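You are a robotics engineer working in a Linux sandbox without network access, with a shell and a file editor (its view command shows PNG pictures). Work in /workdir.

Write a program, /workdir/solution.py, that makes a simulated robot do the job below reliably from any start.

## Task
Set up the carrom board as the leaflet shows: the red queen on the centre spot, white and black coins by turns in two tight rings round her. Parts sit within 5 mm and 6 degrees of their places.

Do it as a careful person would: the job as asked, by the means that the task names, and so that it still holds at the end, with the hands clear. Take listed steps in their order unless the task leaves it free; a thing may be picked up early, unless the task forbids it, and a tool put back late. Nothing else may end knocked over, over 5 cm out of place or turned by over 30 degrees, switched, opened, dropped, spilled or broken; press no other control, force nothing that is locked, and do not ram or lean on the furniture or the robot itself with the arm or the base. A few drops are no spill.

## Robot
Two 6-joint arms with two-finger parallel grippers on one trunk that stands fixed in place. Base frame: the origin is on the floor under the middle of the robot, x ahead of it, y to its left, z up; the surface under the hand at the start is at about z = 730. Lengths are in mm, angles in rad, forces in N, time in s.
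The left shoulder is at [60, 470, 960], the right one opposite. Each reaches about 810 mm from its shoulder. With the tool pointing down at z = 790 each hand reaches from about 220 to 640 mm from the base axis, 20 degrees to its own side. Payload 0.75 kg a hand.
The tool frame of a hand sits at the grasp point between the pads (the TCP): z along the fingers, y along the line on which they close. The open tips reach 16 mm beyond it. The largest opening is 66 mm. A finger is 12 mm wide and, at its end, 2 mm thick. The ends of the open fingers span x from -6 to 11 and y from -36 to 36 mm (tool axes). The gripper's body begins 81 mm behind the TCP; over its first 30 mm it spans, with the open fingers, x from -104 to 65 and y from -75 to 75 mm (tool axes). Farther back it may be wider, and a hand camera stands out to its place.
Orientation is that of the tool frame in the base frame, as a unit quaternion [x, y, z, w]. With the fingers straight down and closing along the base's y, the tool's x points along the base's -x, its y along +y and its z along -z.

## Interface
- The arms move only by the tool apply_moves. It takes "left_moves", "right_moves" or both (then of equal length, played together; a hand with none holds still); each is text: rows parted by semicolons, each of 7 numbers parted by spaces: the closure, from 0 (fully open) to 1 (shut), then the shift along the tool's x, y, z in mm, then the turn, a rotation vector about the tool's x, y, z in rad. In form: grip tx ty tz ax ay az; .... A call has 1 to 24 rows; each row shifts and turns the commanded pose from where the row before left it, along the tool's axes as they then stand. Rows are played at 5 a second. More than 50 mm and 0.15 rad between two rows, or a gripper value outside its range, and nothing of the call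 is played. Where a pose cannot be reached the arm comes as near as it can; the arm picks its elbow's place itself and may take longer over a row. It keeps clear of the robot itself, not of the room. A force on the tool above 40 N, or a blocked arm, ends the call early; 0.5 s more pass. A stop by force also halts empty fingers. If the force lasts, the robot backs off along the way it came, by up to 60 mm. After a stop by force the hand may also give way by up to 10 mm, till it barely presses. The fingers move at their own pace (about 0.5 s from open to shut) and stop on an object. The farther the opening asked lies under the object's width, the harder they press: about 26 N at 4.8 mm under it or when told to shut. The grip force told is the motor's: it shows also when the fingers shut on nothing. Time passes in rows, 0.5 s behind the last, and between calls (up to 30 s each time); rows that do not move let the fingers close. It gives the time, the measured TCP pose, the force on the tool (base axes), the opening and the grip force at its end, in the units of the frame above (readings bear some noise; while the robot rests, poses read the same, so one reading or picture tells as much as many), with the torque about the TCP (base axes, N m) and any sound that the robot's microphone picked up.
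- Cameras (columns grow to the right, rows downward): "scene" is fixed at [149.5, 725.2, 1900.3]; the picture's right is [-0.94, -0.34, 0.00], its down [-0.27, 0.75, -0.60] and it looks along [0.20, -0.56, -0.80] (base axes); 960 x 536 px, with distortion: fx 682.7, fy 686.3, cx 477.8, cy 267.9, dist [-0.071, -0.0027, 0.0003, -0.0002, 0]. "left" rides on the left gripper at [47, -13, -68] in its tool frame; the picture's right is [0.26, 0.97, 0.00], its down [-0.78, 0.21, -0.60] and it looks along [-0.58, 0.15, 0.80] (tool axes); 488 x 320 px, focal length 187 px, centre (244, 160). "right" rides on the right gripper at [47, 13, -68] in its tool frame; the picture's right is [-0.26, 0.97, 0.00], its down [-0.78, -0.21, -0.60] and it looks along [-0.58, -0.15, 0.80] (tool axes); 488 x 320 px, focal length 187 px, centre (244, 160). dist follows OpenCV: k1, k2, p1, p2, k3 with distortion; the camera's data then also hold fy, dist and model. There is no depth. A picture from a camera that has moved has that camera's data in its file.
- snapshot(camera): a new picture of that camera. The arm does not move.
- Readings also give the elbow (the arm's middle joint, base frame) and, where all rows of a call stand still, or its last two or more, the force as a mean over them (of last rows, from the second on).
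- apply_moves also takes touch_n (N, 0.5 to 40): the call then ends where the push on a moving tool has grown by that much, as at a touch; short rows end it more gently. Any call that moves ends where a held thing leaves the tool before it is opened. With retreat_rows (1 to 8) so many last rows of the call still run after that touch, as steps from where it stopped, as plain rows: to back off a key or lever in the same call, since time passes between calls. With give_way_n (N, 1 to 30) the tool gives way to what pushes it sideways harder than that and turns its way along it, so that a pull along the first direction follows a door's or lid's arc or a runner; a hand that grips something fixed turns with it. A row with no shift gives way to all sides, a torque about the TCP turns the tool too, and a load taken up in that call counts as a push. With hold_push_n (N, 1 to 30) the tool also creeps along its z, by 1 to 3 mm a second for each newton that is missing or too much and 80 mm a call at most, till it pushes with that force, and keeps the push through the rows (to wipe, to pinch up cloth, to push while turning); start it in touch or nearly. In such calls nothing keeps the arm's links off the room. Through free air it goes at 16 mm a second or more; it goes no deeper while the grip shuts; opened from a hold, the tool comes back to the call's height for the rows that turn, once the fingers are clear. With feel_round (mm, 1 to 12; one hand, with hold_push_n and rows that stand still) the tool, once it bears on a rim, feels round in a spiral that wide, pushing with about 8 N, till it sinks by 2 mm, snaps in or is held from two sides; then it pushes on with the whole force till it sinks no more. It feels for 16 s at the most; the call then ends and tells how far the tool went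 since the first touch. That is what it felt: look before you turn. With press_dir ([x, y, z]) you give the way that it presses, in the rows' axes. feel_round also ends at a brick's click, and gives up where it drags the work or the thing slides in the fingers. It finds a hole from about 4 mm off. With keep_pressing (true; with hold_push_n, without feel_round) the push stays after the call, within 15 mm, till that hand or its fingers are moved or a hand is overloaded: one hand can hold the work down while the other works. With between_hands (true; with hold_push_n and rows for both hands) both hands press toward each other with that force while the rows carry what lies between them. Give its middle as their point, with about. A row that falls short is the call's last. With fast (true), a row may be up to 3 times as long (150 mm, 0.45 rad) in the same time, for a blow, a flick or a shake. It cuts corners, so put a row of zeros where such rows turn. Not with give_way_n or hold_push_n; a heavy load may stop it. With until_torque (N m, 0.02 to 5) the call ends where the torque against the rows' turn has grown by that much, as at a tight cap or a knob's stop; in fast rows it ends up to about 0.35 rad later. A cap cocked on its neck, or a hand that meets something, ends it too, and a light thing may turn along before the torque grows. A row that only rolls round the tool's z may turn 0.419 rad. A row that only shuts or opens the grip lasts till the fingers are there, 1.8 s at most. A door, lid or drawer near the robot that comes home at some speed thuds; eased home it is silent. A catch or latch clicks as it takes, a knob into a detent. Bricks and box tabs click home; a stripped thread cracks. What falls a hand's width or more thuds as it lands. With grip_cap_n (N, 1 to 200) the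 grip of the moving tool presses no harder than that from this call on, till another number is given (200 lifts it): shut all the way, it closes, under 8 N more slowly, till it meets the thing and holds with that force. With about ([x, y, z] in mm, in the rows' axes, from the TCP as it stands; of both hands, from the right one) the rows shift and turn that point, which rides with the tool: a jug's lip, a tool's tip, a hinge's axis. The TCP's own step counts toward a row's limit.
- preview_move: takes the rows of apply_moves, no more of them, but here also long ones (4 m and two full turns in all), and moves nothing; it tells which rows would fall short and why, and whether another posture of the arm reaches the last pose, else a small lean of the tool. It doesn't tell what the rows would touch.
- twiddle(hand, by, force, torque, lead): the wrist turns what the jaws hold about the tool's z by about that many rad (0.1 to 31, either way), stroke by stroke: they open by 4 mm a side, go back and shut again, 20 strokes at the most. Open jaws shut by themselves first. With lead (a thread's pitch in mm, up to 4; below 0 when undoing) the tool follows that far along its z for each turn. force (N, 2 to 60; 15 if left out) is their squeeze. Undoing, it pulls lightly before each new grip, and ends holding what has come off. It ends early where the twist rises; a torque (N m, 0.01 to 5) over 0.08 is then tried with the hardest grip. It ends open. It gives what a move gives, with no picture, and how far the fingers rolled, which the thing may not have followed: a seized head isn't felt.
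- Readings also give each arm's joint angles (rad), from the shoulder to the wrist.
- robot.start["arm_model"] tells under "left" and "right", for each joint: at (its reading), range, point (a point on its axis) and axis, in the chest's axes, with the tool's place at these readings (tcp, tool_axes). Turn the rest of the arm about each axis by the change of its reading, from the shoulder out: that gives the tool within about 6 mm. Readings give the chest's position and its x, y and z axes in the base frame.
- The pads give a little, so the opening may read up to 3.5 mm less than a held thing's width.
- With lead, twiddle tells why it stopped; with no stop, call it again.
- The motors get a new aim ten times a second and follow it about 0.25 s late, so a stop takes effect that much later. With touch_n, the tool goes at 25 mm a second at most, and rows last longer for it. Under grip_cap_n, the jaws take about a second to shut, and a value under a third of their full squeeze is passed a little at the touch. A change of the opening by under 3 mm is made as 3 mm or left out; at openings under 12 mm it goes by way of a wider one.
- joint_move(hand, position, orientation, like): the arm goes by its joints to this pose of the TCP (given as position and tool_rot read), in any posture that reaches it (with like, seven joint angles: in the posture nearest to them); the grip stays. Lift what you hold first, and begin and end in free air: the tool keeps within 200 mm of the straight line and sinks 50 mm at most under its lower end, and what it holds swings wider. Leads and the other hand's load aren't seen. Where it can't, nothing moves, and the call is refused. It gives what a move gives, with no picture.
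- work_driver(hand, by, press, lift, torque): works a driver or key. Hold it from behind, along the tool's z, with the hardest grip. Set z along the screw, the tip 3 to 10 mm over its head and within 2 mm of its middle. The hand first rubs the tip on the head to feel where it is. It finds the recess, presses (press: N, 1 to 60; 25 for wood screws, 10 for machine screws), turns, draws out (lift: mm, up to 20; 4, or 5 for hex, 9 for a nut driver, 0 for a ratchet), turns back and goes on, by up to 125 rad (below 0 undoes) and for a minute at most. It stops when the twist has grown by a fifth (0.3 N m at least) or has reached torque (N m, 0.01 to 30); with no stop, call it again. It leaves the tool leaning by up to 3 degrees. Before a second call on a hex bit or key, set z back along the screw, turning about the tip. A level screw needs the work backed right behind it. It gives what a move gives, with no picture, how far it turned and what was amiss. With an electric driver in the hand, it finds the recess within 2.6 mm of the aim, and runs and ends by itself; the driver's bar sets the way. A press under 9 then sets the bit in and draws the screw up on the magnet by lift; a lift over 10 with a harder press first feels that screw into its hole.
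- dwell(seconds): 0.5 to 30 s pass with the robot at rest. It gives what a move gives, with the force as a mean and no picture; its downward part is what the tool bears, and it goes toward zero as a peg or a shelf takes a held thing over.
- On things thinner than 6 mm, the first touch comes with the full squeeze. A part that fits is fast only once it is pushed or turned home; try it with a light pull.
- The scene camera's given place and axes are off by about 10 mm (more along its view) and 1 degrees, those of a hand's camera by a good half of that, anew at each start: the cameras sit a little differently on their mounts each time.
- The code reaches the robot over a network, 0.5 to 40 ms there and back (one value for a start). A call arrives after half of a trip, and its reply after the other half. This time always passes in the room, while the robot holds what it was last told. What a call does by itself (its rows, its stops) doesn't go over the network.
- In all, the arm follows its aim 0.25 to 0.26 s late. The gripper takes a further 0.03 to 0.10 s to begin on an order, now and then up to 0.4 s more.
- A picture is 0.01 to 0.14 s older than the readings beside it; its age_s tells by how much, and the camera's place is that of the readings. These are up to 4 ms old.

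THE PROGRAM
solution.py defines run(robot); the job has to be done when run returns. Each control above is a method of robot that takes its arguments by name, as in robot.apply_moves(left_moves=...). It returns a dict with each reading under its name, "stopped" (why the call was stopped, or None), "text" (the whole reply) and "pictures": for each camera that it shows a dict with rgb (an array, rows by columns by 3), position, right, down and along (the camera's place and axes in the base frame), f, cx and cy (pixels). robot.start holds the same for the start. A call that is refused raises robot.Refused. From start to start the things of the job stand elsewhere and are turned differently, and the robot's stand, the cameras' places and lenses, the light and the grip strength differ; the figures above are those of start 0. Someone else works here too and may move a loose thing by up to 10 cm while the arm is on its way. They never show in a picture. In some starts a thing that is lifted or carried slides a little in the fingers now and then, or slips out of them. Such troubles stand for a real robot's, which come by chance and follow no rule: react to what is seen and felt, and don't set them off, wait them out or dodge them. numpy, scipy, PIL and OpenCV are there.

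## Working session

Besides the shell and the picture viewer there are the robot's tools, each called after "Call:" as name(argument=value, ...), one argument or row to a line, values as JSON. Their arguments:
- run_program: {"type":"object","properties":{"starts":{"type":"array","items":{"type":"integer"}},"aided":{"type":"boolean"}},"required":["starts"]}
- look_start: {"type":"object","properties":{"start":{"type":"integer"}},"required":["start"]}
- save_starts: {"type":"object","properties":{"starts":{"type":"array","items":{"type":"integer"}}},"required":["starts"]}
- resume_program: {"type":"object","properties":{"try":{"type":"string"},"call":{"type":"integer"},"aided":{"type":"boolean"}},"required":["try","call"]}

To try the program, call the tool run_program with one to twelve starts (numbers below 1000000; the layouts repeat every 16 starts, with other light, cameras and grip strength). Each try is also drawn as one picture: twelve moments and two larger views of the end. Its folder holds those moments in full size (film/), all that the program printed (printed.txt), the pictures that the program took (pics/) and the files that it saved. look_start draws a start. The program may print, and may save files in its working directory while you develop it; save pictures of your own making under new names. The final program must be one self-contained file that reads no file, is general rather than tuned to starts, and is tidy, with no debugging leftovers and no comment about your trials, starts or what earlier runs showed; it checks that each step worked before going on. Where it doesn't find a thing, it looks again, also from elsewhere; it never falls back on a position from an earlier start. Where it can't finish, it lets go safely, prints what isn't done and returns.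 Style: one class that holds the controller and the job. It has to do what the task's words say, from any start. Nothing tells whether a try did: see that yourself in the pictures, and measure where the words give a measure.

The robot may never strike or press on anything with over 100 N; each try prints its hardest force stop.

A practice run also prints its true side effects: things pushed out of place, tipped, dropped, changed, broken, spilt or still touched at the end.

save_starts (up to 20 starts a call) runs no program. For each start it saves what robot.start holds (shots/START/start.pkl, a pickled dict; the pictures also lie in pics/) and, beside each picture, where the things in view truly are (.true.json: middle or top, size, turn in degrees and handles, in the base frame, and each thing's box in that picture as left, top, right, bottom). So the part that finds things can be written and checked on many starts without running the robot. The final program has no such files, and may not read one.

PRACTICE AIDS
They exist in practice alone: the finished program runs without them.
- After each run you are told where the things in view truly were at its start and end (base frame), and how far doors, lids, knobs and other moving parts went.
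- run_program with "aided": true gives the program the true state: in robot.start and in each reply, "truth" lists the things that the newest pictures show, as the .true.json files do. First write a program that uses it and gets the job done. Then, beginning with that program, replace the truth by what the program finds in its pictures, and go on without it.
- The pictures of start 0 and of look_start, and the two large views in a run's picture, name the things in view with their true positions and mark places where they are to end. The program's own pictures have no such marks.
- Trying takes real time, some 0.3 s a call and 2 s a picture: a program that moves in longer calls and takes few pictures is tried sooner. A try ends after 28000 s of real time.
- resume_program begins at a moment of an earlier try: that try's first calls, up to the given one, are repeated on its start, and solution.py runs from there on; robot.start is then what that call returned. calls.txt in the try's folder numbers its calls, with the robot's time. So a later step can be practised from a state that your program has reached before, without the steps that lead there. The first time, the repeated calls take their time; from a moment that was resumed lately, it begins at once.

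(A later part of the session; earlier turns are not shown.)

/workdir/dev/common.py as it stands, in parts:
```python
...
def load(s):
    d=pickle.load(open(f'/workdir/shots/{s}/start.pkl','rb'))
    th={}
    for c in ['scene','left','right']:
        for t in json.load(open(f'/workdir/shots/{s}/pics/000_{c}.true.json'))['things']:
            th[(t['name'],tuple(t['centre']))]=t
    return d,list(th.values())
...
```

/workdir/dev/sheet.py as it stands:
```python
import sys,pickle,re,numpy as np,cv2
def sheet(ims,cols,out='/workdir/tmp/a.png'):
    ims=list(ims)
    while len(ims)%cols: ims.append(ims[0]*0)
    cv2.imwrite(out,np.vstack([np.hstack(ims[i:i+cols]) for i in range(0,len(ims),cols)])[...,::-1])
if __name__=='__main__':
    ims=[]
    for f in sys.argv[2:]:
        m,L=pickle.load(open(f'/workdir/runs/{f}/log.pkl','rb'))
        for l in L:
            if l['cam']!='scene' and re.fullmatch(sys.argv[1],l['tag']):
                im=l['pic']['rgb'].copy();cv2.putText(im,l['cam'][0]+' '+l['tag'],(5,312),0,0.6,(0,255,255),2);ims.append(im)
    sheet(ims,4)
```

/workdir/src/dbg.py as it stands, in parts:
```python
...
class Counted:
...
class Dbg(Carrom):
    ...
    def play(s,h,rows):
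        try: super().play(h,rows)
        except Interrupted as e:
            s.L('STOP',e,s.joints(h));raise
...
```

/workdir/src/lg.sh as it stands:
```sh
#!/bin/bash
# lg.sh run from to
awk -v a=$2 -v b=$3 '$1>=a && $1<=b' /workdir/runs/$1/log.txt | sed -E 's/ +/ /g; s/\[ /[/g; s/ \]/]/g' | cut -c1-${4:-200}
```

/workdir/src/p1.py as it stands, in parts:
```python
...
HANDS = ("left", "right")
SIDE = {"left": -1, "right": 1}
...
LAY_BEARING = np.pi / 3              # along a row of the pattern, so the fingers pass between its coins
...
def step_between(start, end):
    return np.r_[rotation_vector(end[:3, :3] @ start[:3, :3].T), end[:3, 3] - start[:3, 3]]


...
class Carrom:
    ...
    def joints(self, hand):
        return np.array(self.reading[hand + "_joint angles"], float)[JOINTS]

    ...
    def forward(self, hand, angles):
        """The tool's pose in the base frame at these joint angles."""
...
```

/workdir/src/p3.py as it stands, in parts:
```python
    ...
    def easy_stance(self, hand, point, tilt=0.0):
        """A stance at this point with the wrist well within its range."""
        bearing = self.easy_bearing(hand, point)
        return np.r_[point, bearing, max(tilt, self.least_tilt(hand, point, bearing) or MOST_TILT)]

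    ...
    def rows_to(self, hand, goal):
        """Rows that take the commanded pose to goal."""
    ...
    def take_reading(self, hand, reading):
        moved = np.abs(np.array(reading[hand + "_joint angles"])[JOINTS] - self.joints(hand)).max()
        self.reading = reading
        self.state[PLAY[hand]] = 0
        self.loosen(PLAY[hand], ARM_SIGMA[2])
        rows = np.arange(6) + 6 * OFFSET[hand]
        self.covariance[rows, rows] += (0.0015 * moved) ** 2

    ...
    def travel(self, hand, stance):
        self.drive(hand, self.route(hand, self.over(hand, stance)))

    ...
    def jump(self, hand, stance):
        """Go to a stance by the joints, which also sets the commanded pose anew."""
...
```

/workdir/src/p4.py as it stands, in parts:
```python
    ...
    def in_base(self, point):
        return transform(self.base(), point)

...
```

View /workdir/tmp/a.png

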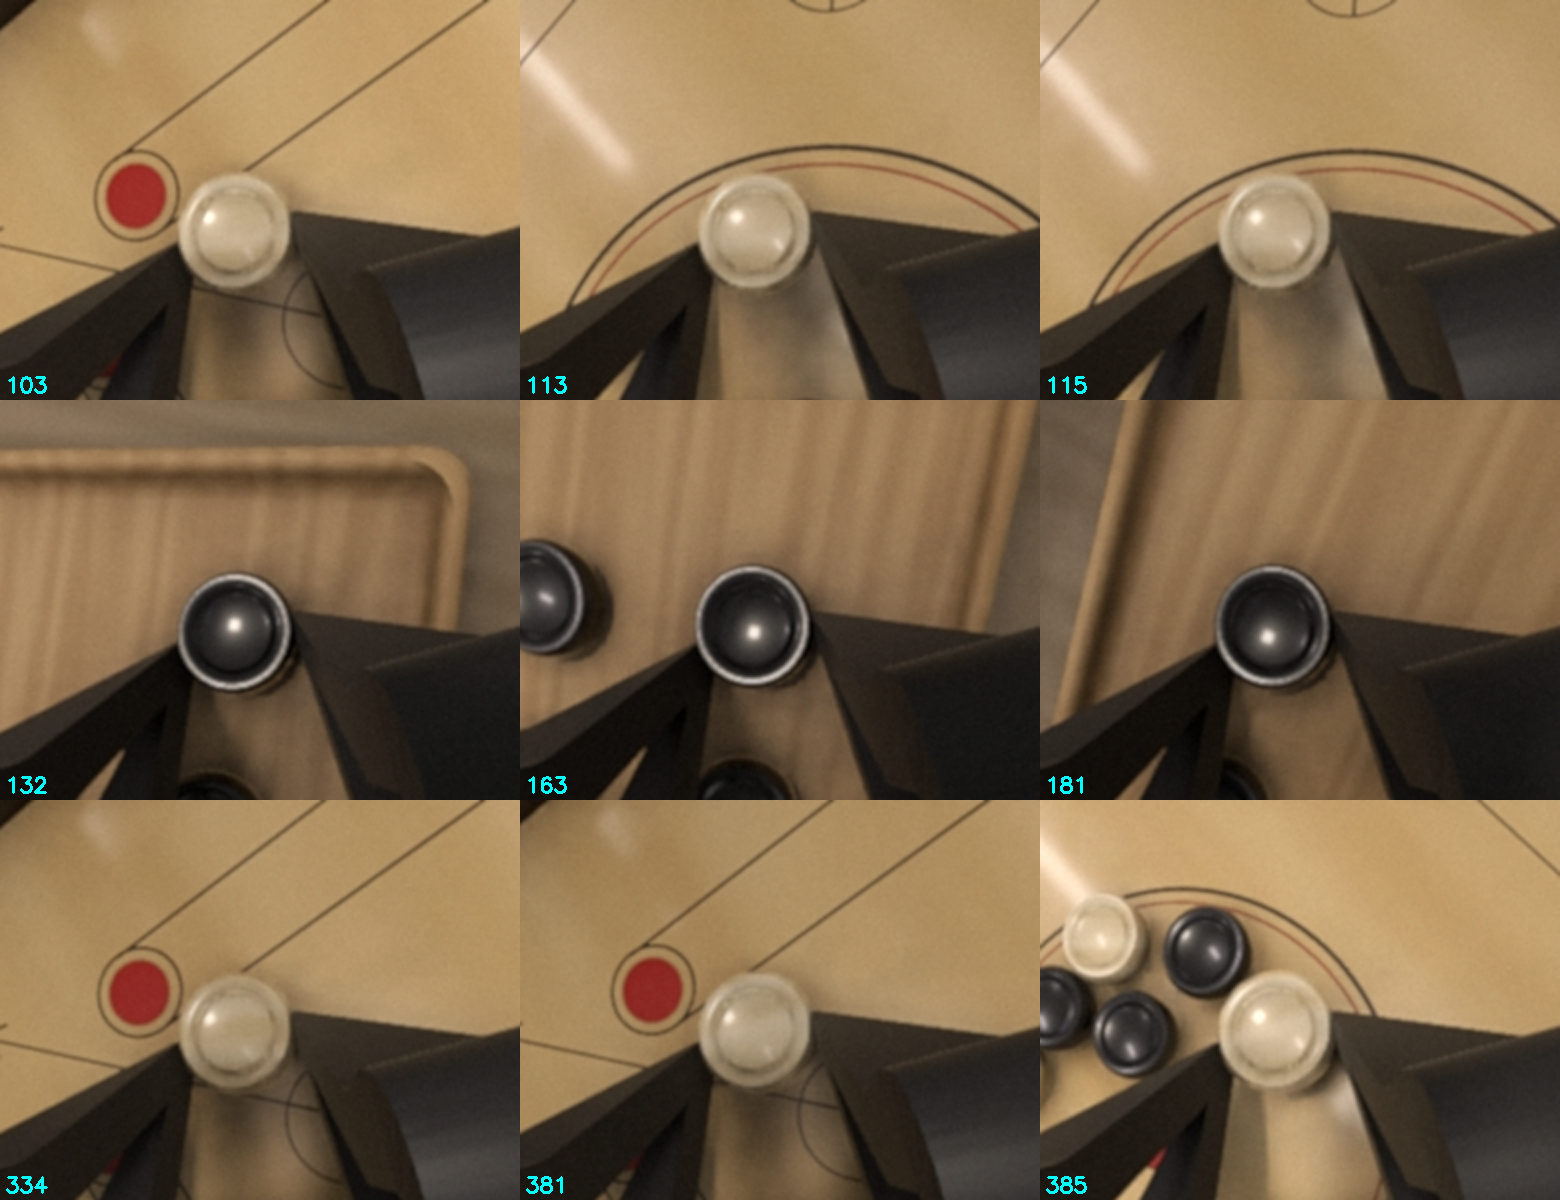

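```bash
cd /workdir; cat > src/st.py <<'E'
import re,sys
import numpy as np
def nums(s): return [float(x) for x in re.findall(r'-?\d+\.?\d*',s)]
for run in sys.argv[1:]:
    L=open(f'/workdir/runs/{run}/log.txt').read().split('\n');out=[];cur=None
    for l in L:
        if 'PICK' in l: cur=dict(n=l.split()[0],h=l.split()[2][0],rel=[],F=None,stop='');out.append(cur)
        elif cur is None: continue
        elif ' held [' in l: r=nums(l.split('rel')[1]);cur['rel'].append((r[0],r[2],r[3] if len(r)>3 else 0))
        elif 'opening' in l and ' 24.8 ' in l: cur['F']=nums(l)[-1]
        elif 'STOP' in l: cur['stop']=' STOP'+str(nums(l)[1])
    print(run,'F',np.round(np.mean([c['F'] for c in out if c['F']])),' | '.join('%s%s %s%s'%(c['n'],c['h'],' '.join('%.1f,%.1f'%r[:2]+('?' if r[2]<.35 else '') for r in c['rel'][:1]+c['rel'][2:3]),c['stop']) for c in out if c['rel']))
E
python3 src/st.py 010_start1 010_start2 010_start3 010_start6; src/lg.sh 010_start1 333 340 150; src/lg.sh 010_start1 898 903 150
```

```text
010_start1 F 16.0 59l 11.2,0.0 11.3,-0.3 | 84r 11.1,0.1 11.2,-0.4 | 113r 11.7,-0.1 12.0,-0.4 | 144r 10.4,0.1 10.8,-0.1 | 172r 10.4,0.0 11.5,-0.3 | 208l 11.4,0.0 11.5,-0.3 | 236r 11.1,0.1 11.2,-0.1 | 264l 11.6,0.0 10.7,-0.4 | 290r 10.9,0.1 11.6,-0.1 | 323l 11.1,0.1 STOP10.0 | 340l 10.4,0.0 10.1,-0.3 | 371r 11.1,0.0 11.1,-0.3 | 400l 10.7,0.1 10.1,-0.3? | 428r 11.0,0.1 10.9,-0.1 | 457l 11.1,0.2 11.2,-0.0 | 483r 11.0,0.1 10.4,-0.0 | 513r 11.4,0.0 11.5,-0.3 | 541r 10.7,0.1 10.9,-0.2 | 573r 10.9,0.0 11.0,-0.1 | 605r 10.5,0.1 10.5,-0.3 | 637l 11.0,0.1 9.8,0.0 | 664r 11.1,0.1 10.8,-0.1 | 701l 10.7,0.0 9.4,-0.2 | 727r 10.7,0.1 10.5,-0.2 | 765l 11.2,0.0 10.5,-0.4 | 790r 11.5,0.1 10.9,-0.3 | 819r 10.7,0.1 10.5,-0.1 | 852r 10.9,0.1 11.0,-0.0 | 880l 8.7,-0.0 STOP3.0 | 921l 11.7,-0.0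 12.0,-0.3 | 953r 11.0,0.0? 10.5,-0.5
010_start2 F 20.0 59l 10.2,0.1 9.2,-0.4 | 93r 10.0,-0.0 11.5,-0.5 | 124r 10.6,-0.1 STOP3.0 | 151r 9.8,0.0 9.7,-0.3 | 196r 10.8,-0.0 11.1,-0.2 | 224r 10.5,-0.1 11.0,-0.2 | 264l 11.4,0.2 10.9,-0.7 | 295r 10.5,0.1 10.6,-0.2 | 323l 10.9,0.0 9.9,-0.7 | 349r 10.4,0.1 10.3,-0.3 | 382l 10.7,0.1 10.4,-0.5 | 417r 10.9,0.0 11.3,-0.3 | 445l 11.1,0.1 10.5,-0.4 | 480r 10.9,0.0 11.2,-0.4 | 514l 11.4,0.1 11.5,-0.3 | 540r 11.8,0.1 11.8,-0.2? | 573r 10.5,-0.1 10.6,-0.1 | 628r 12.0,-0.1 12.2,-0.3 | 663r 10.7,0.0 10.9,-0.1 | 694r 11.4,-0.1 14.7,-0.6 | 729l 11.0,0.0 10.5,-0.4 | 757r 11.0,0.0 11.4,-0.3 | 791l 12.6,0.1 12.0,-0.3 | 826r 10.7,0.1 11.0,0.1 | 854l 10.9,0.1 10.4,-0.4 | 881r 10.1,0.0 10.6,-0.4 | 914r 11.2,-0.1 11.3,0.0
010_start3 F 25.0 59l 11.6,0.0 11.5,-0.3 | 86r 10.8,0.1 10.8,-0.1 | 115r 10.4,-0.2 10.3,-0.7 | 149r 9.3,-0.1 9.6,-0.4 | 186r 11.2,-0.1 11.0,-0.4 | 216l 11.6,0.1 10.5,-0.1 | 242r 10.6,0.0 10.8,-0.1 | 268l 11.0,0.1 9.9,-0.1 | 294r 10.2,0.1 10.6,-0.3 | 323l 10.9,0.1 10.0,-0.1 | 349r 10.5,0.0 10.5,-0.5? | 379l 11.3,-0.1 11.5,-0.4 | 405r 10.9,0.0 10.6,-0.2 | 440l 10.2,0.1 10.4,-0.1 | 466r 11.1,0.1 11.1,-0.3? | 493r 10.1,-0.1 10.1,-0.6 | 533r 9.8,-0.0 10.0,-0.3 | 560r 10.5,-0.0 10.4,-0.1 | 602r 10.1,-0.1 10.2,-0.4 | 642l 10.7,0.0 9.4,-0.2 | 668r 11.0,0.1 10.9,-0.2 | 702l 10.3,0.0 10.0,-0.2 | 731r 11.0,0.0? 10.5,-0.3 | 765l 10.4,-0.0 10.5,-0.3 | 799r 10.9,0.1 11.4,-0.2 | 827r 11.3,0.0 12.2,-0.2 | 856r 11.0,0.0? 9.5,-0.1 | 893l 10.8,0.0 9.8,-0.3 | 919r 11.0,-0.0? 12.0,-0.1
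010_start6 F 16.0 59l 10.2,0.0 10.4,-0.3 | 93r 8.0,-0.1 8.5,-0.6 | 120r 8.2,-0.0 8.2,-0.5 | 151r 9.9,0.0 STOP15.0 | 169r 9.9,0.0 6.1,-0.7 | 205r 9.5,0.0 9.4,-0.1 | 237l 10.3,-0.0 10.3,-0.6 | 264r 10.8,0.0 11.2,-0.0 | 295l 10.8,-0.0 10.2,-0.3 | 321r 8.1,-0.1 STOP6.0 | 342l 10.6,0.0 10.3,-0.4 | 369r 8.4,-0.1 8.6,-0.3 | 408l 10.7,0.0 10.1,-0.3 | 432r 11.1,0.1 10.7,-0.2 | 467l 10.8,0.0 9.7,-0.3 | 495r 8.9,-0.0 9.0,-0.3 | 532l 10.7,0.1 9.6,-0.5 | 557r 8.9,-0.1 9.0,-0.3 | 600r 8.9,0.1 9.1,-0.3 | 628l 10.2,0.1 9.2,-0.3 | 662r 8.1,-0.1 8.0,-0.2 | 703r 8.6,0.0 8.9,-0.1 | 823r 8.5,0.1 8.5,-0.1 | 903r 10.6,-0.1 11.0,-0.4 | 939r 7.2,-0.0 7.6,-0.3 | 985r 8.8,-0.1 7.0,-0.4 | 1025r 8.9,-0.1 9.9,-0.4 | 1069l 11.1,-0.0 10.7,-0.4 | 1108r 9.1,-0.1 9.5,-0.5?
333 opening l 24.8 28.9 16.0
334 look 0 heel [-100.2 420. -6.] [-46.2 19.8] corr [0. 0. 0.]
334 held [-92.6 412. -5.9] rel [11.1 -0. 0.1] sup 0.58
335 drive l 8 goal [-107.1 427.2 24.] err [0.2 -1.5 -0.3] dq [-12 -116 72 0 0 0] eq [3 2 -2 2 0 2] lag [-7 -39 3 -8 3 5]
335 LAY left [-105. 125. 0.]
336 STOP the left arm stopped: stopped in row 10 (left hand): the held thing left the tool; the commanded pose is now the measured one [0.7 0.5 1.8 0.
339 opening l 44.0 43.9 0.0
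340 opening r 44.0 44.2 0.1
340 PICK left white [-101.2 352.4 -11.2] [-72.3 18.9] t 362.6 222
898 drive l 1 goal [-107.7 292. -15.9] err [2.5 -3.2 5.5] dq [-3 10 6 0 0 0] eq [3 -10 -4 0 0 -2] lag [-8 25 18 -15 7 32]
899 opening l 24.8 27.9 15.2
900 look 0 heel [-104.3 291.1 -10.1] [-74.9 19.4] corr [0. 0. 0.]
900 held [-102. 282.7 -10.1] rel [8.7 0. -0.] sup 0.57
901 STOP the left arm stopped: stopped in row 3 (left hand): the held thing left the tool; the commanded pose is now the measured one [0.6 0.6 1.9 0.5
```

```bash
cd /workdir; f(){ grep -E "PICK|LAY|STOP|seen" runs/$1/log.txt | sed -E 's/ +/ /g' | awk -v a=$2 -v b=$3 '$1>=a && $1<=b' | cut -c1-200; }; echo s3; grep -E "PICK|seen|LAY" runs/010_start3/log.txt | sed -E 's/ +/ /g' | awk '/PICK/{if(p)print p"\n"s; p=$0} /seen/{s=$0} /LAY/{p=""}' | cut -c1-200; echo s1; f 010_start1 870 925; echo; grep -E "PICK|seen|LAY" runs/010_start1/log.txt | sed -E 's/ +/ /g' | awk '/PICK/{if(p)print p"\n"s; p=$0} /seen/{s=$0} /LAY/{p=""}' | cut -c1-200
```

```text
s3
760 PICK right white [ -12.8 -268.4 -8.4] [ 63.3 18.9] t 806.5 526
763 seen 
s1
879 seen w-15.4,-25.7,-0(0.9) w30.2,-53.5,-0(0.8) b-0.4,-53.5,-0(0.8) b-46.0,-25.7,-0(0.7) b17.2,-26.3,0(0.6) b-31.2,-0.5,-0(0.5) r0.7,-2.1,-0(0.3)
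880 PICK left white [-104.2 284.3 -8.8] [-75.1 18.9] t 938.4 599
883 seen w-105.7,282.4,-13(0.9)
901 STOP the left arm stopped: stopped in row 3 (left hand): the held thing left the tool; the commanded pose is now the measured one [ 0.6 0.6 1.9 0.5 0.5 1.9]
906 PICK right white [-125.2 -472.7 -7.8] [ 34.5 18.9] t 959.1 612
908 seen 
908 PICK right white [-169.5 -155.1 -0. ] [ 81.4 18.9] t 962.6 614
910 seen 
910 PICK right white [-297.4 -251.4 -8.5] [ 130.2 18.9] t 966.8 616
912 seen 
914 seen w-104.5,281.8,-10(0.9)
916 seen w-105.2,282.4,-8(1.0)
918 seen 
920 seen w-298.8,-231.5,-8(0.6) w-170.2,-157.2,-0(0.3)
921 PICK left white [-105.2 282.4 -8.2] [-75.4 18.9] t 984.5 626
923 seen w-104.7,281.9,-13(0.9)

880 PICK left white [-104.2 284.3 -8.8] [-75.1 18.9] t 938.4 599
883 seen w-105.7,282.4,-13(0.9)
906 PICK right white [-125.2 -472.7 -7.8] [ 34.5 18.9] t 959.1 612
908 seen 
908 PICK right white [-169.5 -155.1 -0. ] [ 81.4 18.9] t 962.6 614
910 seen 
910 PICK right white [-297.4 -251.4 -8.5] [ 130.2 18.9] t 966.8 616
920 seen w-298.8,-231.5,-8(0.6) w-170.2,-157.2,-0(0.3)
```

```bash
cd /workdir; python3 src/pic.py 010_start1 m 883-900 923-940 | tail -1; src/lg.sh 010_start1 884 900 110 | grep -E "coin"; src/lg.sh 010_start1 924 940 110 | grep -E "coin|open"; python3 - <<'E'
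import cv2
a=cv2.imread('/workdir/tmp/a.png');print(a.shape)
cv2.imwrite('/workdir/tmp/a.png',cv2.resize(a,None,fx=.6,fy=.6,interpolation=cv2.INTER_AREA))
E
```

```text
885 coin [-105.6 282.7 -14.] rel [17.2 -0.3 -12.7] sup 0.87
887 coin [-105.9 282.7 -13.7] rel [10.5 -5.3 -11.5] sup 0.73
889 coin [-105.3 282.1 -13.7] rel [7.5 -6.5 -11.5] sup 0.73
891 coin [-106. 282.7 -15.4] rel [5.2 -2. -5.] sup 0.85
893 coin [-105.8 282.7 -15.1] rel [5.2 -2. -5.1] sup 0.82
895 coin [-106. 282.8 -15.7] rel [5.2 -2.3 -5.5] sup 0.88
897 coin [-105.3 282.7 -14.9] rel [5.2 -2. -5.] sup 0.80
925 coin [-104.2 281.6 -13.2] rel [17.4 1.6 -11.7] sup 0.82
927 coin [-104.5 281.5 -14.5] rel [9.4 -5. -11.7] sup 0.83
929 coin [-103.6 281.5 -14.4] rel [5.8 -1.1 -4.4] sup 0.80
931 coin [-103.9 281.6 -14.9] rel [5.8 -1. -4.] sup 0.80
933 coin [-104.4 281.8 -15.3] rel [5.8 -1.2 -4.2] sup 0.78
935 coin [-104.1 282.1 -15.2] rel [5.9 -1.3 -4.] sup 0.82
937 coin [-103.7 282.1 -15.1] rel [6. -1.3 -4.1] sup 0.87
939 opening l 24.8 28.7 15.7
(2400, 1560, 3)
```

View /workdir/tmp/a.png

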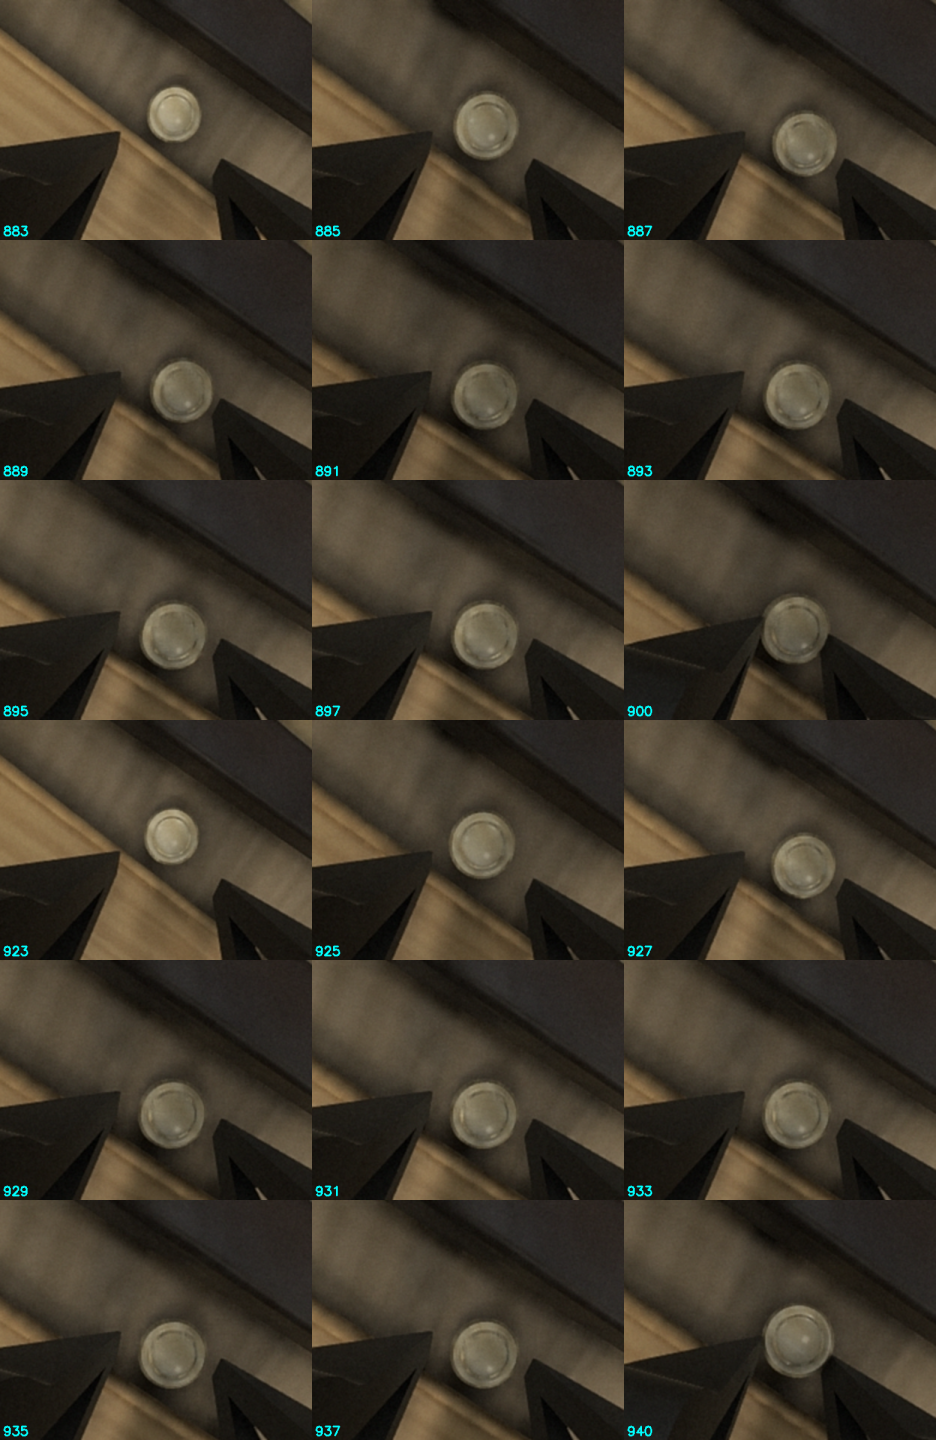

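```bash
cd /workdir; (src/lg.sh 010_start6 133 151 140;  src/lg.sh 010_start6 218 236 140) | grep -vE "opening|PICK" | sed -E 's/corr.*//; s/sup.*//'
```

```text
133 drive r 8 goal [-5.4 -407.7 20.2] err [1.8 0.4 0.9] dq [-12 -98 72 0 0 0] eq [1 2 -7 -5 3 7] lag [-3 -45 6 10 -1 -13]
133 LAY right [46.5 26.8 0.]
135 drive r 27 goal [34.4 5.9 24.] err [0. -1.3 -2.] dq [693 543 -1172 -819 495 1015] eq [-2 5 -6 -1 6 0] lag [0 -11 -9 -3 -2 5]
136 look 1 heel [34.5 5.4 22.4] [61.7 33.3] 
136 held [38.2 12.4 21.9] rel [8. 0. -0.5] 
137 drive r 3 goal [38.2 12. 7.] err [-4.2 -1.2 -5.9] dq [12 30 0 0 -70 0] eq [1 7 0 -4 14 2] lag [3 -14 -2 4 -17 0]
138 look 1 heel [34.4 10.1 1.] [61.1 33.6] 
138 held [38.4 17.3 0.5] rel [8.2 0. -0.5] 
139 drive r 5 goal [40.8 16.6 1.] err [-0.1 0.5 -0.8] dq [9 7 0 0 -57 0] eq [0 1 2 6 -4 -2] lag [4 -14 -4 -2 -1 2]
140 look 1 heel [40.6 17.3 0.8] [60.3 35.8] 
140 held [44.6 24.4 0.5] rel [8.1 0. -0.3] 
141 drive r 4 goal [41.9 18.9 0.3] err [0.3 -0.4 -1.3] dq [2 2 0 0 -14 0] eq [0 2 0 0 -3 -1] lag [4 -15 -4 -2 0 3]
142 look 1 heel [42.2 18.2 -1.1] [60. 36.2] 
142 held [46.3 25.3 -1.3] rel [8.3 0. -0.3] 
143 drive r 1 goal [42.1 19.2 -0.8] err [-0.8 0.9 0.2] dq [2 0 0 0 -3 0] eq [3 0 -2 -6 3 7] lag [2 -21 -2 4 -4 -4]
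144 look 1 heel [41.5 19.3 -1.1] [60. 36.1] 
144 held [45.6 26.4 -1.4] rel [8.2 0. -0.3] 
145 drive r 2 goal [42.2 19.5 -0.8] err [-0.7 0.5 0.1] dq [0 0 0 0 -4 0] eq [1 0 0 1 2 0] lag [-1 -21 -2 4 -7 -4]
146 look 1 heel [41.8 19.6 -0.7] [59.9 36.2] 
146 held [45.9 26.7 -1.] rel [8.2 0. -0.3] 
149 look 1 heel [42.3 19.5 -1.1] [59.9 36.3] 
150 drive r 8 goal [35.3 7.4 34.9] err [0.5 -0.5 -1.1] dq [-23 -70 0 0 145 0] eq [-1 2 0 3 -2 -4] lag [-1 -56 -5 0 5 2]
151 look 1 heel [35.3 7.3 33.9] [62. 33.9] 
151 seen w28.3,58.5,-0(0.9) b45.8,26.1,-0(0.7)
218 drive r 8 goal [-110.4 -372.5 20.3] err [1.4 0.1 2.2] dq [-19 -109 68 0 0 0] eq [-2 -4 -2 5 4 -7] lag [-1 -35 4 12 -1 -8]
218 LAY right [15.5 26.8 0.]
220 drive r 27 goal [2.8 4.8 24.] err [-0.6 -1.1 -2.3] dq [712 700 -1459 -774 575 1280] eq [0 1 4 -4 -1 4] lag [2 -6 -16 2 4 0]
221 look 1 heel [1.8 4.4 21.3] [60.6 23.3] 
221 held [6.5 12.8 20.9] rel [9.7 0. -0.4] 
222 drive r 3 goal [6.3 10.6 7.] err [-1.4 -0.5 -3.2] dq [7 28 0 0 -64 0] eq [0 9 -9 1 11 -3] lag [3 -14 0 5 -16 -1]
223 look 1 heel [5. 10.1 4.8] [60.4 24.5] 
223 held [9.7 18.3 4.7] rel [9.4 0. -0.1] 
224 drive r 4 goal [9.1 15.6 1.] err [-1.3 0.4 -1.1] dq [6 10 0 0 -44 0] eq [0 2 -2 4 4 -4] lag [2 -13 2 1 -13 3]
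225 look 1 heel [8.4 15.1 -0.3] [60.3 25.8] 
225 held [13. 23.2 -0.] rel [9.4 -0. 0.3] 
226 drive r 4 goal [10.1 17.4 0.3] err [-0.6 -0.7 -0.4] dq [2 1 0 0 -15 0] eq [0 -1 2 -1 3 0] lag [4 -18 0 3 -13 3]
227 look 1 heel [9.2 16.6 -0.5] [60.3 26.2] 
227 held [13.9 24.8 -0.1] rel [9.4 -0. 0.4] 
228 drive r 3 goal [10.4 17.9 0.1] err [-0.2 0.2 1.2] dq [1 0 0 0 -9 0] eq [1 0 -4 -3 6 2] lag [3 -18 4 6 -18 1]
229 look 1 heel [9.9 17.9 0.7] [60.3 26.4] 
229 held [14.6 26. 1.2] rel [9.4 0. 0.5] 
230 drive r 2 goal [10.6 18.3 0.3] err [1.1 0.6 -1.3] dq [0 1 0 0 -6 0] eq [0 0 7 3 -16 0] lag [1 -11 -3 3 0 1]
231 look 1 heel [11.6 18.9 -0.8] [60. 27.] 
231 held [16.2 27. -0.1] rel [9.4 0. 0.7] 
234 look 1 heel [11.6 18.6 -1.2] [59.8 26.9] 
235 drive r 8 goal [4.6 6.5 34.8] err [-2.5 -0. -2.7] dq [-16 -68 0 0 133 0] eq [1 0 8 3 0 -5] lag [-3 -52 -10 3 3 1]
236 look 1 heel [1.9 6.9 31.8] [61. 23.9] 
236 seen b15.7,27.5,-0(1.0) b52.3,28.2,-0(0.8) w30.8,59.2,-0(0.7) b-4.1,54.9,-0(0.7)
```

```bash
cd /workdir; python3 src/pic.py 010_start6 z 144 146 149 229 231 234;  python3 - <<'E'
import cv2
a=cv2.imread('/workdir/tmp/a.png');print(a.shape)
cv2.imwrite('/workdir/tmp/a.png',cv2.resize(a,None,fx=.75,fy=.75,interpolation=cv2.INTER_AREA))
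E
```

```text
(1020, 1800, 3)
```

View /workdir/tmp/a.png

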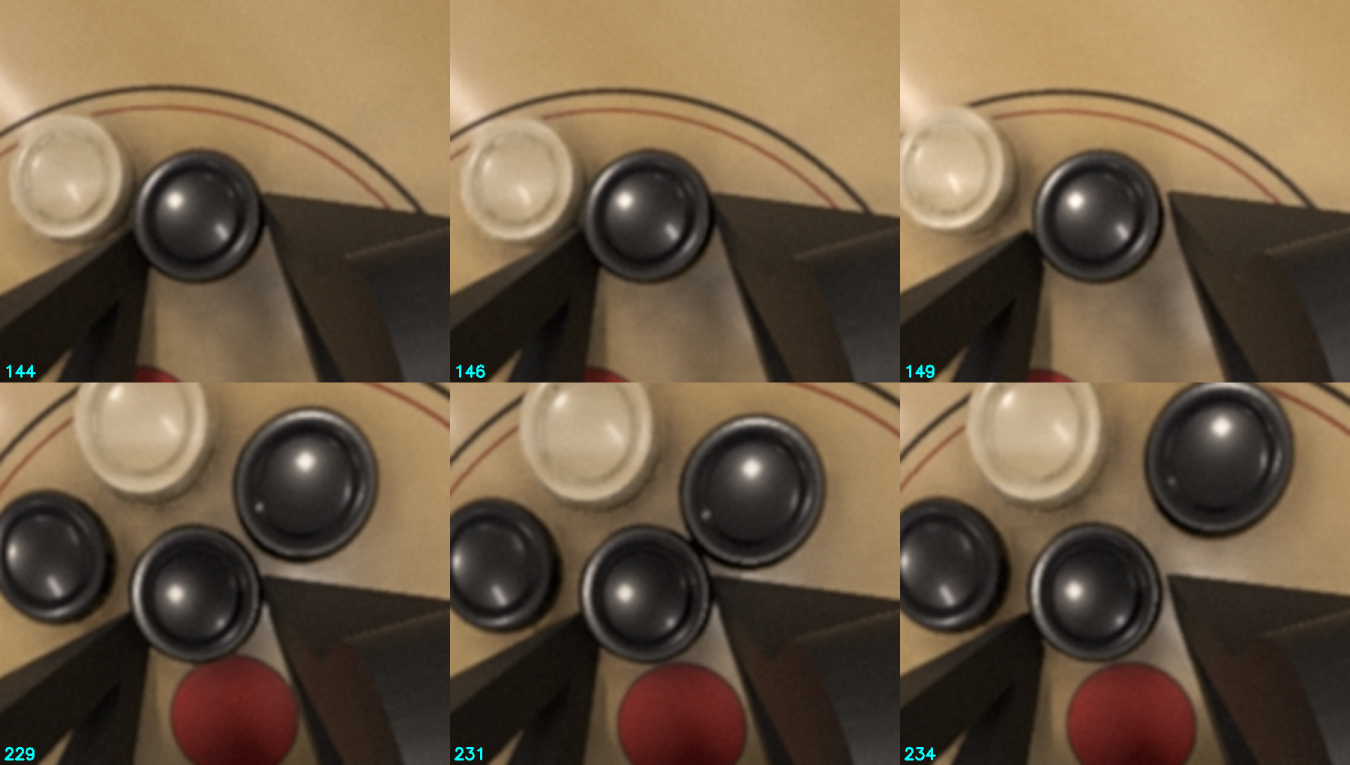

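```bash
cd /workdir/src; cat > x1.py <<'E'
def run(robot):
    c=Dbg(Counted(robot));h='right';D=[]
    for hand in HANDS: c.jump(hand, c.easy_stance(hand, c.in_base((420, -SIDE[hand] * 400, 930))))
    def rec(tag):
        r=c.reading;q=c.joints(h);T=c.forward(h,q)
        J=np.stack([step_between(T,c.forward(h,q+d))/1e-5 for d in 1e-5*np.eye(6)],1)
        tau=J[:3].T@np.array(r[h+'_torque'])+J[3:].T@np.array(r[h+'_contact_force'])/1000
        D.append(dict(tag=tag,q=q,aim=c.aim[h].copy(),tau=tau,t=r['clock'],pos=np.array(r[h+'_position']),fk=T[:3,3],text=r['text']))
    st=np.r_[c.in_base((570,-90,800)),LAY_BEARING,0.36]
    for mode in ('rows','joint'):
        c.travel(h,st);rec('start')
        a0=c.aim[h].copy()
        for j,step,n in((4,-0.004,14),(4,0.004,10),(2,-0.004,12),(0,0.002,8)):
            for k in range(n):
                c.aim[h]=c.aim[h]+step*np.eye(6)[j];goal=c.forward(h,c.aim[h])
                if mode=='rows': c.play(h,c.rows_to(h,goal)+[np.zeros(6)]*3)
                else:
                    c.take_reading(h,c.robot.joint_move(hand=h,position=goal[:3,3].tolist(),like=np.insert(c.aim[h],2,0).tolist(),orientation=Rotation.from_matrix(goal[:3,:3]).as_quat().tolist()));c.command[h]=goal
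                rec((mode,j,step))
    pickle.dump(D,open('D.pkl','wb'))
E
cat p1.py p2.py p3.py p4.py dbg.py x1.py > ../solution.py
```

```text
(no output)
```

Call:
run_program(
  starts=[1],
)

```text
start 1: the program ran to its end; ended at 99 s after 92 calls; force stops 0; side effects: none; picture: runs/011_start1/film.png
truly, at the start (base frame, mm): carrom board middle [538.0, -97.0, 744.0], turned -90.0 degrees; red queen middle [538.0, 304.0, 740.0], turned -8.0 degrees; white carrom coin middle [330.0, 268.0, 740.0], turned -8.0 degrees; white carrom coin middle [381.0, 265.0, 740.0], turned -8.0 degrees; white carrom coin middle [433.0, 257.0, 740.0], turned -8.0 degrees; white carrom coin middle [480.0, 253.0, 740.0], turned -8.0 degrees; white carrom coin middle [533.0, 243.0, 740.0], turned -8.0 degrees; white carrom coin middle [339.0, 328.0, 740.0], turned -8.0 degrees; white carrom coin middle [391.0, 322.0, 740.0], turned -8.0 degrees; white carrom coin middle [438.0, 314.0, 740.0], turned -8.0 degrees; white carrom coin middle [490.0, 310.0, 740.0], turned -8.0 degrees; black carrom coin middle [326.0, -494.0, 740.0], turned -5.0 degrees; black carrom coin middle [380.0, -496.0, 740.0], turned -5.0 degrees; black carrom coin middle [430.0, -499.0, 740.0], turned -5.0 degrees; black carrom coin middle [478.0, -501.0, 740.0], turned -5.0 degrees; black carrom coin middle [528.0, -507.0, 740.0], turned -5.0 degrees
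truly, at the end (base frame, mm): carrom board middle [538.0, -97.0, 744.0], turned -90.0 degrees; red queen middle [538.0, 304.0, 740.0], turned -8.0 degrees; white carrom coin middle [330.0, 268.0, 740.0], turned -8.0 degrees; white carrom coin middle [381.0, 265.0, 740.0], turned -8.0 degrees; white carrom coin middle [433.0, 257.0, 740.0], turned -8.0 degrees; white carrom coin middle [480.0, 253.0, 740.0], turned -8.0 degrees; white carrom coin middle [533.0, 243.0, 740.0], turned -8.0 degrees; white carrom coin middle [339.0, 328.0, 740.0], turned -8.0 degrees; white carrom coin middle [391.0, 322.0, 740.0], turned -8.0 degrees; white carrom coin middle [438.0, 314.0, 740.0], turned -8.0 degrees; white carrom coin middle [490.0, 310.0, 740.0], turned -8.0 degrees; black carrom coin middle [326.0, -494.0, 740.0], turned -5.0 degrees; black carrom coin middle [380.0, -496.0, 740.0], turned -5.0 degrees; black carrom coin middle [430.0, -499.0, 740.0], turned -5.0 degrees; black carrom coin middle [478.0, -501.0, 740.0], turned -5.0 degrees; black carrom coin middle [528.0, -507.0, 740.0], turned -5.0 degrees
```

```bash
cd /workdir; python3 - <<'E'
import pickle,numpy as np
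np.set_printoptions(precision=1,suppress=True,linewidth=200,sign=' ')
D=pickle.load(open('runs/011_start1/D.pkl','rb'))
for a,d in zip(D,D[1:]):
    t=d['tag']
    if t=='start': print();continue
    f=lambda v:' '.join('%3d'%round(x) for x in v)
    print(t[0][0],t[1],'dq',f(1e3*(d['q']-a['q'])[:5]),'| lag',f(1e3*(d['aim']-d['q'])[:5]),'| tau',f(100*d['tau'][:5]),'|%.1f'%(d['t']-a['t']),(d['pos']-d['fk']) if t[1]==4 and t[2]>0 else '')
E
```

```text
r 4 dq   0   3 -12  -2   7 | lag   1 -10   0   3 -13 | tau  34 279 639 -19 479 |1.3 
r 4 dq   0   2   8   2 -19 | lag   1 -12  -8   1   2 | tau  57  58 239   8 187 |1.4 
r 4 dq   0   0   0  -2   0 | lag   1 -12  -8   3  -2 | tau  91  15 205  23 177 |1.3 
r 4 dq   0   0  -1   2  -9 | lag   1 -12  -7   1   3 | tau -16 -72  33   6  65 |1.3 
r 4 dq   0   0  -2   0   4 | lag   1 -12  -5   1  -5 | tau  87 270 589  -3 431 |1.4 
r 4 dq   0   2  -2   0   0 | lag   1 -14  -3   1  -9 | tau  52 217 526  -5 395 |1.3 
r 4 dq   0   0   0  -4  -4 | lag   1 -14  -3   5  -9 | tau   5 -25 124  12 144 |1.3 
r 4 dq   0   0   0   0 -12 | lag   1 -14  -3   5  -1 | tau -69 -252 -267  -3 -129 |1.3 
r 4 dq   0   0   0   0  -2 | lag   1 -14  -3   5  -3 | tau   8 -133 -47   1  18 |1.4 
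r 4 dq   0   0  -3   0   2 | lag   1 -14   0   5  -9 | tau  94 244 584 -12 438 |1.3 
r 4 dq   0   2   8   4 -16 | lag   1 -16  -8   1   3 | tau -15 -236 -203   0 -74 |1.3 
r 4 dq   0   0  -3   0   0 | lag   1 -16  -5   1  -1 | tau 136 273 591  -6 430 |1.3 
r 4 dq   0   0  -2   0   2 | lag   1 -16  -3   1  -7 | tau  57 191 487 -15 367 |1.4 
r 4 dq   0   0   0  -4  -2 | lag   1 -16  -3   5  -9 | tau -14 -85  78   4 126 |1.3 
r 4 dq   0   0   5   0  -7 | lag   1 -16  -8   5   2 | tau -12 -359 -414  27 -222 |1.3 [-0.4  0.3 -0.6]
r 4 dq   0   0   0   2   2 | lag   1 -16  -8   3   4 | tau -19  78 189  -6 126 |1.4 [-0.8  0.2 -0.7]
r 4 dq   0   1   0   0   0 | lag   1 -17  -8   3   8 | tau -38 -138 -167   8 -102 |1.3 [-0.8  0.2 -0.3]
r 4 dq   0   0   2   0   2 | lag   1 -17 -10   3  10 | tau  -1 -262 -364  31 -234 |1.3 [-0.3  0.4 -0.3]
r 4 dq   2   0   0   0  16 | lag  -1 -17 -10   3  -2 | tau  18 324 578 -37 393 |1.3 [ 0.7 -0.3  0.3]
r 4 dq   0   0  -2   0   0 | lag  -1 -17  -8   3   2 | tau  -9 -24 124 -12 128 |1.3 [ 0.3 -0.5 -0.3]
r 4 dq   0   0   0   0   3 | lag  -1 -17  -8   3   3 | tau   4  77 175   4 116 |1.4 [ 0.4 -0.5 -0.4]
r 4 dq   0   0   0   0   0 | lag  -1 -17  -8   3   7 | tau -39 -157 -228  12 -150 |1.3 [ 0.3 -0.5 -0.6]
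r 4 dq   0   0   0   0  14 | lag  -1 -17  -8   3  -3 | tau  51 293 559 -27 393 |1.3 [ 0.3 -0.4 -0.3]
r 4 dq   0   0  -1   0   0 | lag  -1 -17  -7   3   1 | tau  10 -126 -159   1 -84 |1.4 [ 0.  -0.5 -0.7]
r 2 dq   0   0  -4   0   5 | lag  -1 -17  -7   3  -4 | tau 113 335 578 -12 393 |1.3 
r 2 dq  -2   0  -1   0   0 | lag   1 -17 -10   3  -4 | tau  30 274 542 -35 401 |1.3 
r 2 dq   0   0 -14   0   4 | lag   1 -17   0   3  -8 | tau 157 294 629  -6 470 |1.3 
r 2 dq   0   2  -2   3  -7 | lag   1 -19  -2   0  -1 | tau  28 -300 -353  20 -190 |1.4 
r 2 dq   0   0   0   0   0 | lag   1 -19  -6   0  -1 | tau  38 120 289  -8 217 |1.3 
r 2 dq   0   0 -11   0  10 | lag   1 -19   1   0 -11 | tau  62 315 604 -23 436 |1.3 
r 2 dq   0   0   2   0  -8 | lag   1 -19  -5   0  -3 | tau   7 -128 -138   6 -62 |1.3 
r 2 dq   0   0   0   2  -4 | lag   1 -19  -9  -2   1 | tau  -9 -30  24  -9  48 |1.4 
r 2 dq   0   0  -2   0   0 | lag   1 -19 -11  -2   1 | tau  69 146 328  -7 252 |1.3 
r 2 dq   0   0 -14   0  11 | lag   1 -19  -1  -2 -10 | tau 118 287 586  -8 438 |1.3 
r 2 dq   0   0  -7   0   0 | lag   1 -19   2  -2 -10 | tau  54 245 578 -22 455 |1.4 
r 2 dq   0   0  -3   2  -4 | lag   1 -19   1  -4  -6 | tau  25 -182 -203  13 -99 |1.3 
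r 0 dq   0   0   3   0  -2 | lag   3 -19  -2  -4  -4 | tau -37 -294 -359   6 -207 |1.3 
r 0 dq   0   0   2   0  -1 | lag   5 -19  -4  -4  -3 | tau -72 -302 -359  -1 -202 |1.4 
r 0 dq   4   0   2   0  -2 | lag   3 -19  -6  -4  -1 | tau -96 -253 -248  -4 -116 |1.3 
r 0 dq   2   0   2  -5  -2 | lag   3 -19  -8   1   1 | tau  22 -44  38  13  67 |1.3 
r 0 dq   3   0   0  -2   0 | lag   2 -19  -8   3   1 | tau   1 202 338 -11 239 |1.4 
r 0 dq   2   2   0   2   0 | lag   2 -21  -8   1   1 | tau  -3 -166 -93  -7  -3 |1.3 
r 0 dq   0   0   0   0   0 | lag   4 -21  -8   1   1 | tau -26  -6  46 -12  61 |1.3 
r 0 dq   3   0   0   0  -2 | lag   3 -21  -8   1   3 | tau -20 -205 -274  12 -160 |1.3 

j 4 dq   0   0   0   0   6 | lag  -3 -53   0   4  -6 | tau   0 232 -73 -10 -190 |0.7 
j 4 dq   0   0  -2   2   3 | lag  -3 -53   2   2 -13 | tau  92 445 327 -12 103 |0.7 
j 4 dq  -2  -3  11   4 -17 | lag  -1 -50  -9  -2   0 | tau -13 219 -49 -15 -137 |0.7 
j 4 dq   0  -2   0   0   0 | lag  -1 -48  -9  -2  -4 | tau  25 180 -78  -4 -147 |0.8 
j 4 dq   0   0  -7  -2   1 | lag  -1 -48  -2   0  -9 | tau  -1 255  31   5 -74 |0.7 
j 4 dq   0   0   0  -2   0 | lag  -1 -48  -2   2 -13 | tau  31 333 284 -10 129 |0.7 
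j 4 dq   0   0   0  -2 -12 | lag  -1 -48  -2   4  -5 | tau -69  -1 -308   8 -279 |0.8 
j 4 dq   0  -2   0   0   0 | lag  -1 -46  -2   4  -9 | tau  -7 314 160 -10  16 |0.7 
j 4 dq   0   0   0   0  -2 | lag  -1 -46  -2   4 -11 | tau   1 371 333 -17 153 |0.7 
j 4 dq   0   0   0   0   0 | lag  -1 -46  -2   4 -15 | tau  16 392 309 -15 134 |0.7 
j 4 dq   0   0   7   6 -21 | lag  -1 -46  -9  -2   2 | tau -39 -81 -567   8 -483 |0.8 
j 4 dq   0   0   3   0  -3 | lag  -1 -46 -12  -2   1 | tau -87 139 -211 -25 -260 |0.7 
j 4 dq   0  -2  -7   0   3 | lag  -1 -44  -5  -2  -6 | tau  99 380 337  -4 141 |0.7 
j 4 dq   0   0   0   0   0 | lag  -1 -44  -5  -2 -10 | tau  19 222  60   0 -24 |0.7 
j 4 dq   0   0   0   0  -3 | lag  -1 -44  -5  -2  -3 | tau -96 -98 -467   7 -381 |0.8 [-0.  -0.4 -0.4]
j 4 dq   0   0   0   0  -2 | lag  -1 -44  -5  -2   3 | tau  -9 -45 -376  26 -324 |0.7 [-0.  -0.5 -0.3]
j 4 dq   0   0   0  -6   2 | lag  -1 -44  -5   4   5 | tau -90 181 -61 -16 -156 |0.7 [ 0.1 -0.1 -0. ]
j 4 dq   0  -1   2   6   2 | lag  -1 -43  -7  -2   7 | tau  28  86 -234   4 -275 |0.8 [ 0.5 -0.2 -0.3]
j 4 dq   0   0   0   0   8 | lag  -1 -43  -7  -2   3 | tau -22 136 -77   4 -149 |0.7 [ 0.2 -0.4 -0. ]
j 4 dq   0   0   2   0   0 | lag  -1 -43  -9  -2   7 | tau -96 -144 -557  19 -462 |0.7 [ 0.3 -0.3  0.2]
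j 4 dq   0   0  -6   0  16 | lag  -1 -43  -3  -2  -5 | tau  72 323 232   4  68 |0.8 [ 0.9 -0.6  0.5]
j 4 dq   0   0  -1   0   0 | lag  -1 -43  -2  -2  -1 | tau -106 -82 -447   2 -381 |0.7 [ 0.7 -0.6  0.2]
j 4 dq   0   0   7   0   2 | lag  -1 -43  -9  -2   1 | tau   6 274 119  -4 -24 |0.7 [ 0.8 -0.4  0.8]
j 4 dq   0  -2   0   0   2 | lag  -1 -41  -9  -2   3 | tau -119  -6 -382  -1 -363 |0.7 [ 0.8 -0.3 -0.2]
j 2 dq   0   0   0   0   1 | lag  -1 -41 -13  -2   2 | tau  -8 417 297 -17  83 |0.7 
j 2 dq   0   0  -4  -2   0 | lag  -1 -41 -13   0   2 | tau -85   6 -257  -3 -232 |0.8 
j 2 dq   0   0  -9   0   4 | lag  -1 -41  -8   0  -2 | tau  33 400 374 -14 169 |0.7 
j 2 dq   0  -2 -12   0   9 | lag  -1 -39   0   0 -11 | tau  18 473 493 -22 250 |0.7 
j 2 dq   0   0  -1   2   0 | lag  -1 -39  -3  -2 -11 | tau  40 178  18  -3 -52 |0.8 
j 2 dq   0   0   0   0  -7 | lag  -1 -39  -7  -2  -4 | tau -38 -87 -367  11 -299 |0.7 
j 2 dq   0   0   0   0  -2 | lag  -1 -39 -11  -2  -2 | tau  82 345 258   0  85 |0.7 
j 2 dq   0   0  -7   0  -2 | lag  -1 -39  -8  -2   0 | tau -48 -151 -436  19 -338 |0.7 
j 2 dq   0  -2  -4   0   2 | lag  -1 -37  -8  -2  -2 | tau  65 406 409  -6 202 |0.8 
j 2 dq   0   0  -9   0   7 | lag  -1 -37  -3  -2  -9 | tau  26 442 439 -17 217 |0.7 
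j 2 dq  -2   0  -1   1   2 | lag   1 -37  -6  -3 -11 | tau  38 161  67  -8   9 |0.7 
j 2 dq   0   0   0   0  -9 | lag   1 -37 -10  -3  -2 | tau  30 141 -55   7 -104 |0.8 
j 0 dq   0   0   0   0   0 | lag   3 -37 -10  -3  -2 | tau  24 228 136  -2  35 |0.7 
j 0 dq   2   0   0   0  -2 | lag   3 -37 -10  -3   0 | tau -92 -30 -213  -8 -178 |0.7 
j 0 dq   2   0   0   0   0 | lag   3 -37 -10  -3   0 | tau -90  87 -68 -11 -92 |0.7 
j 0 dq   3  -1   0  -3   0 | lag   2 -36 -10   0   0 | tau  19 180  95   8   7 |0.8 
j 0 dq   0   0   0   0   0 | lag   4 -36 -10   0   0 | tau   3 403 407 -17 201 |0.7 
j 0 dq   4   0   0  -2   0 | lag   2 -36 -10   2   0 | tau -17 270 194 -11  58 |0.7 
j 0 dq   1   0  -2  -2   0 | lag   3 -36  -8   4   0 | tau -31 160  61  -2 -13 |0.8 
j 0 dq   4   0   0  -1   0 | lag   1 -36  -8   5   0 | tau -15 157  78  -4   8 |0.7 
```

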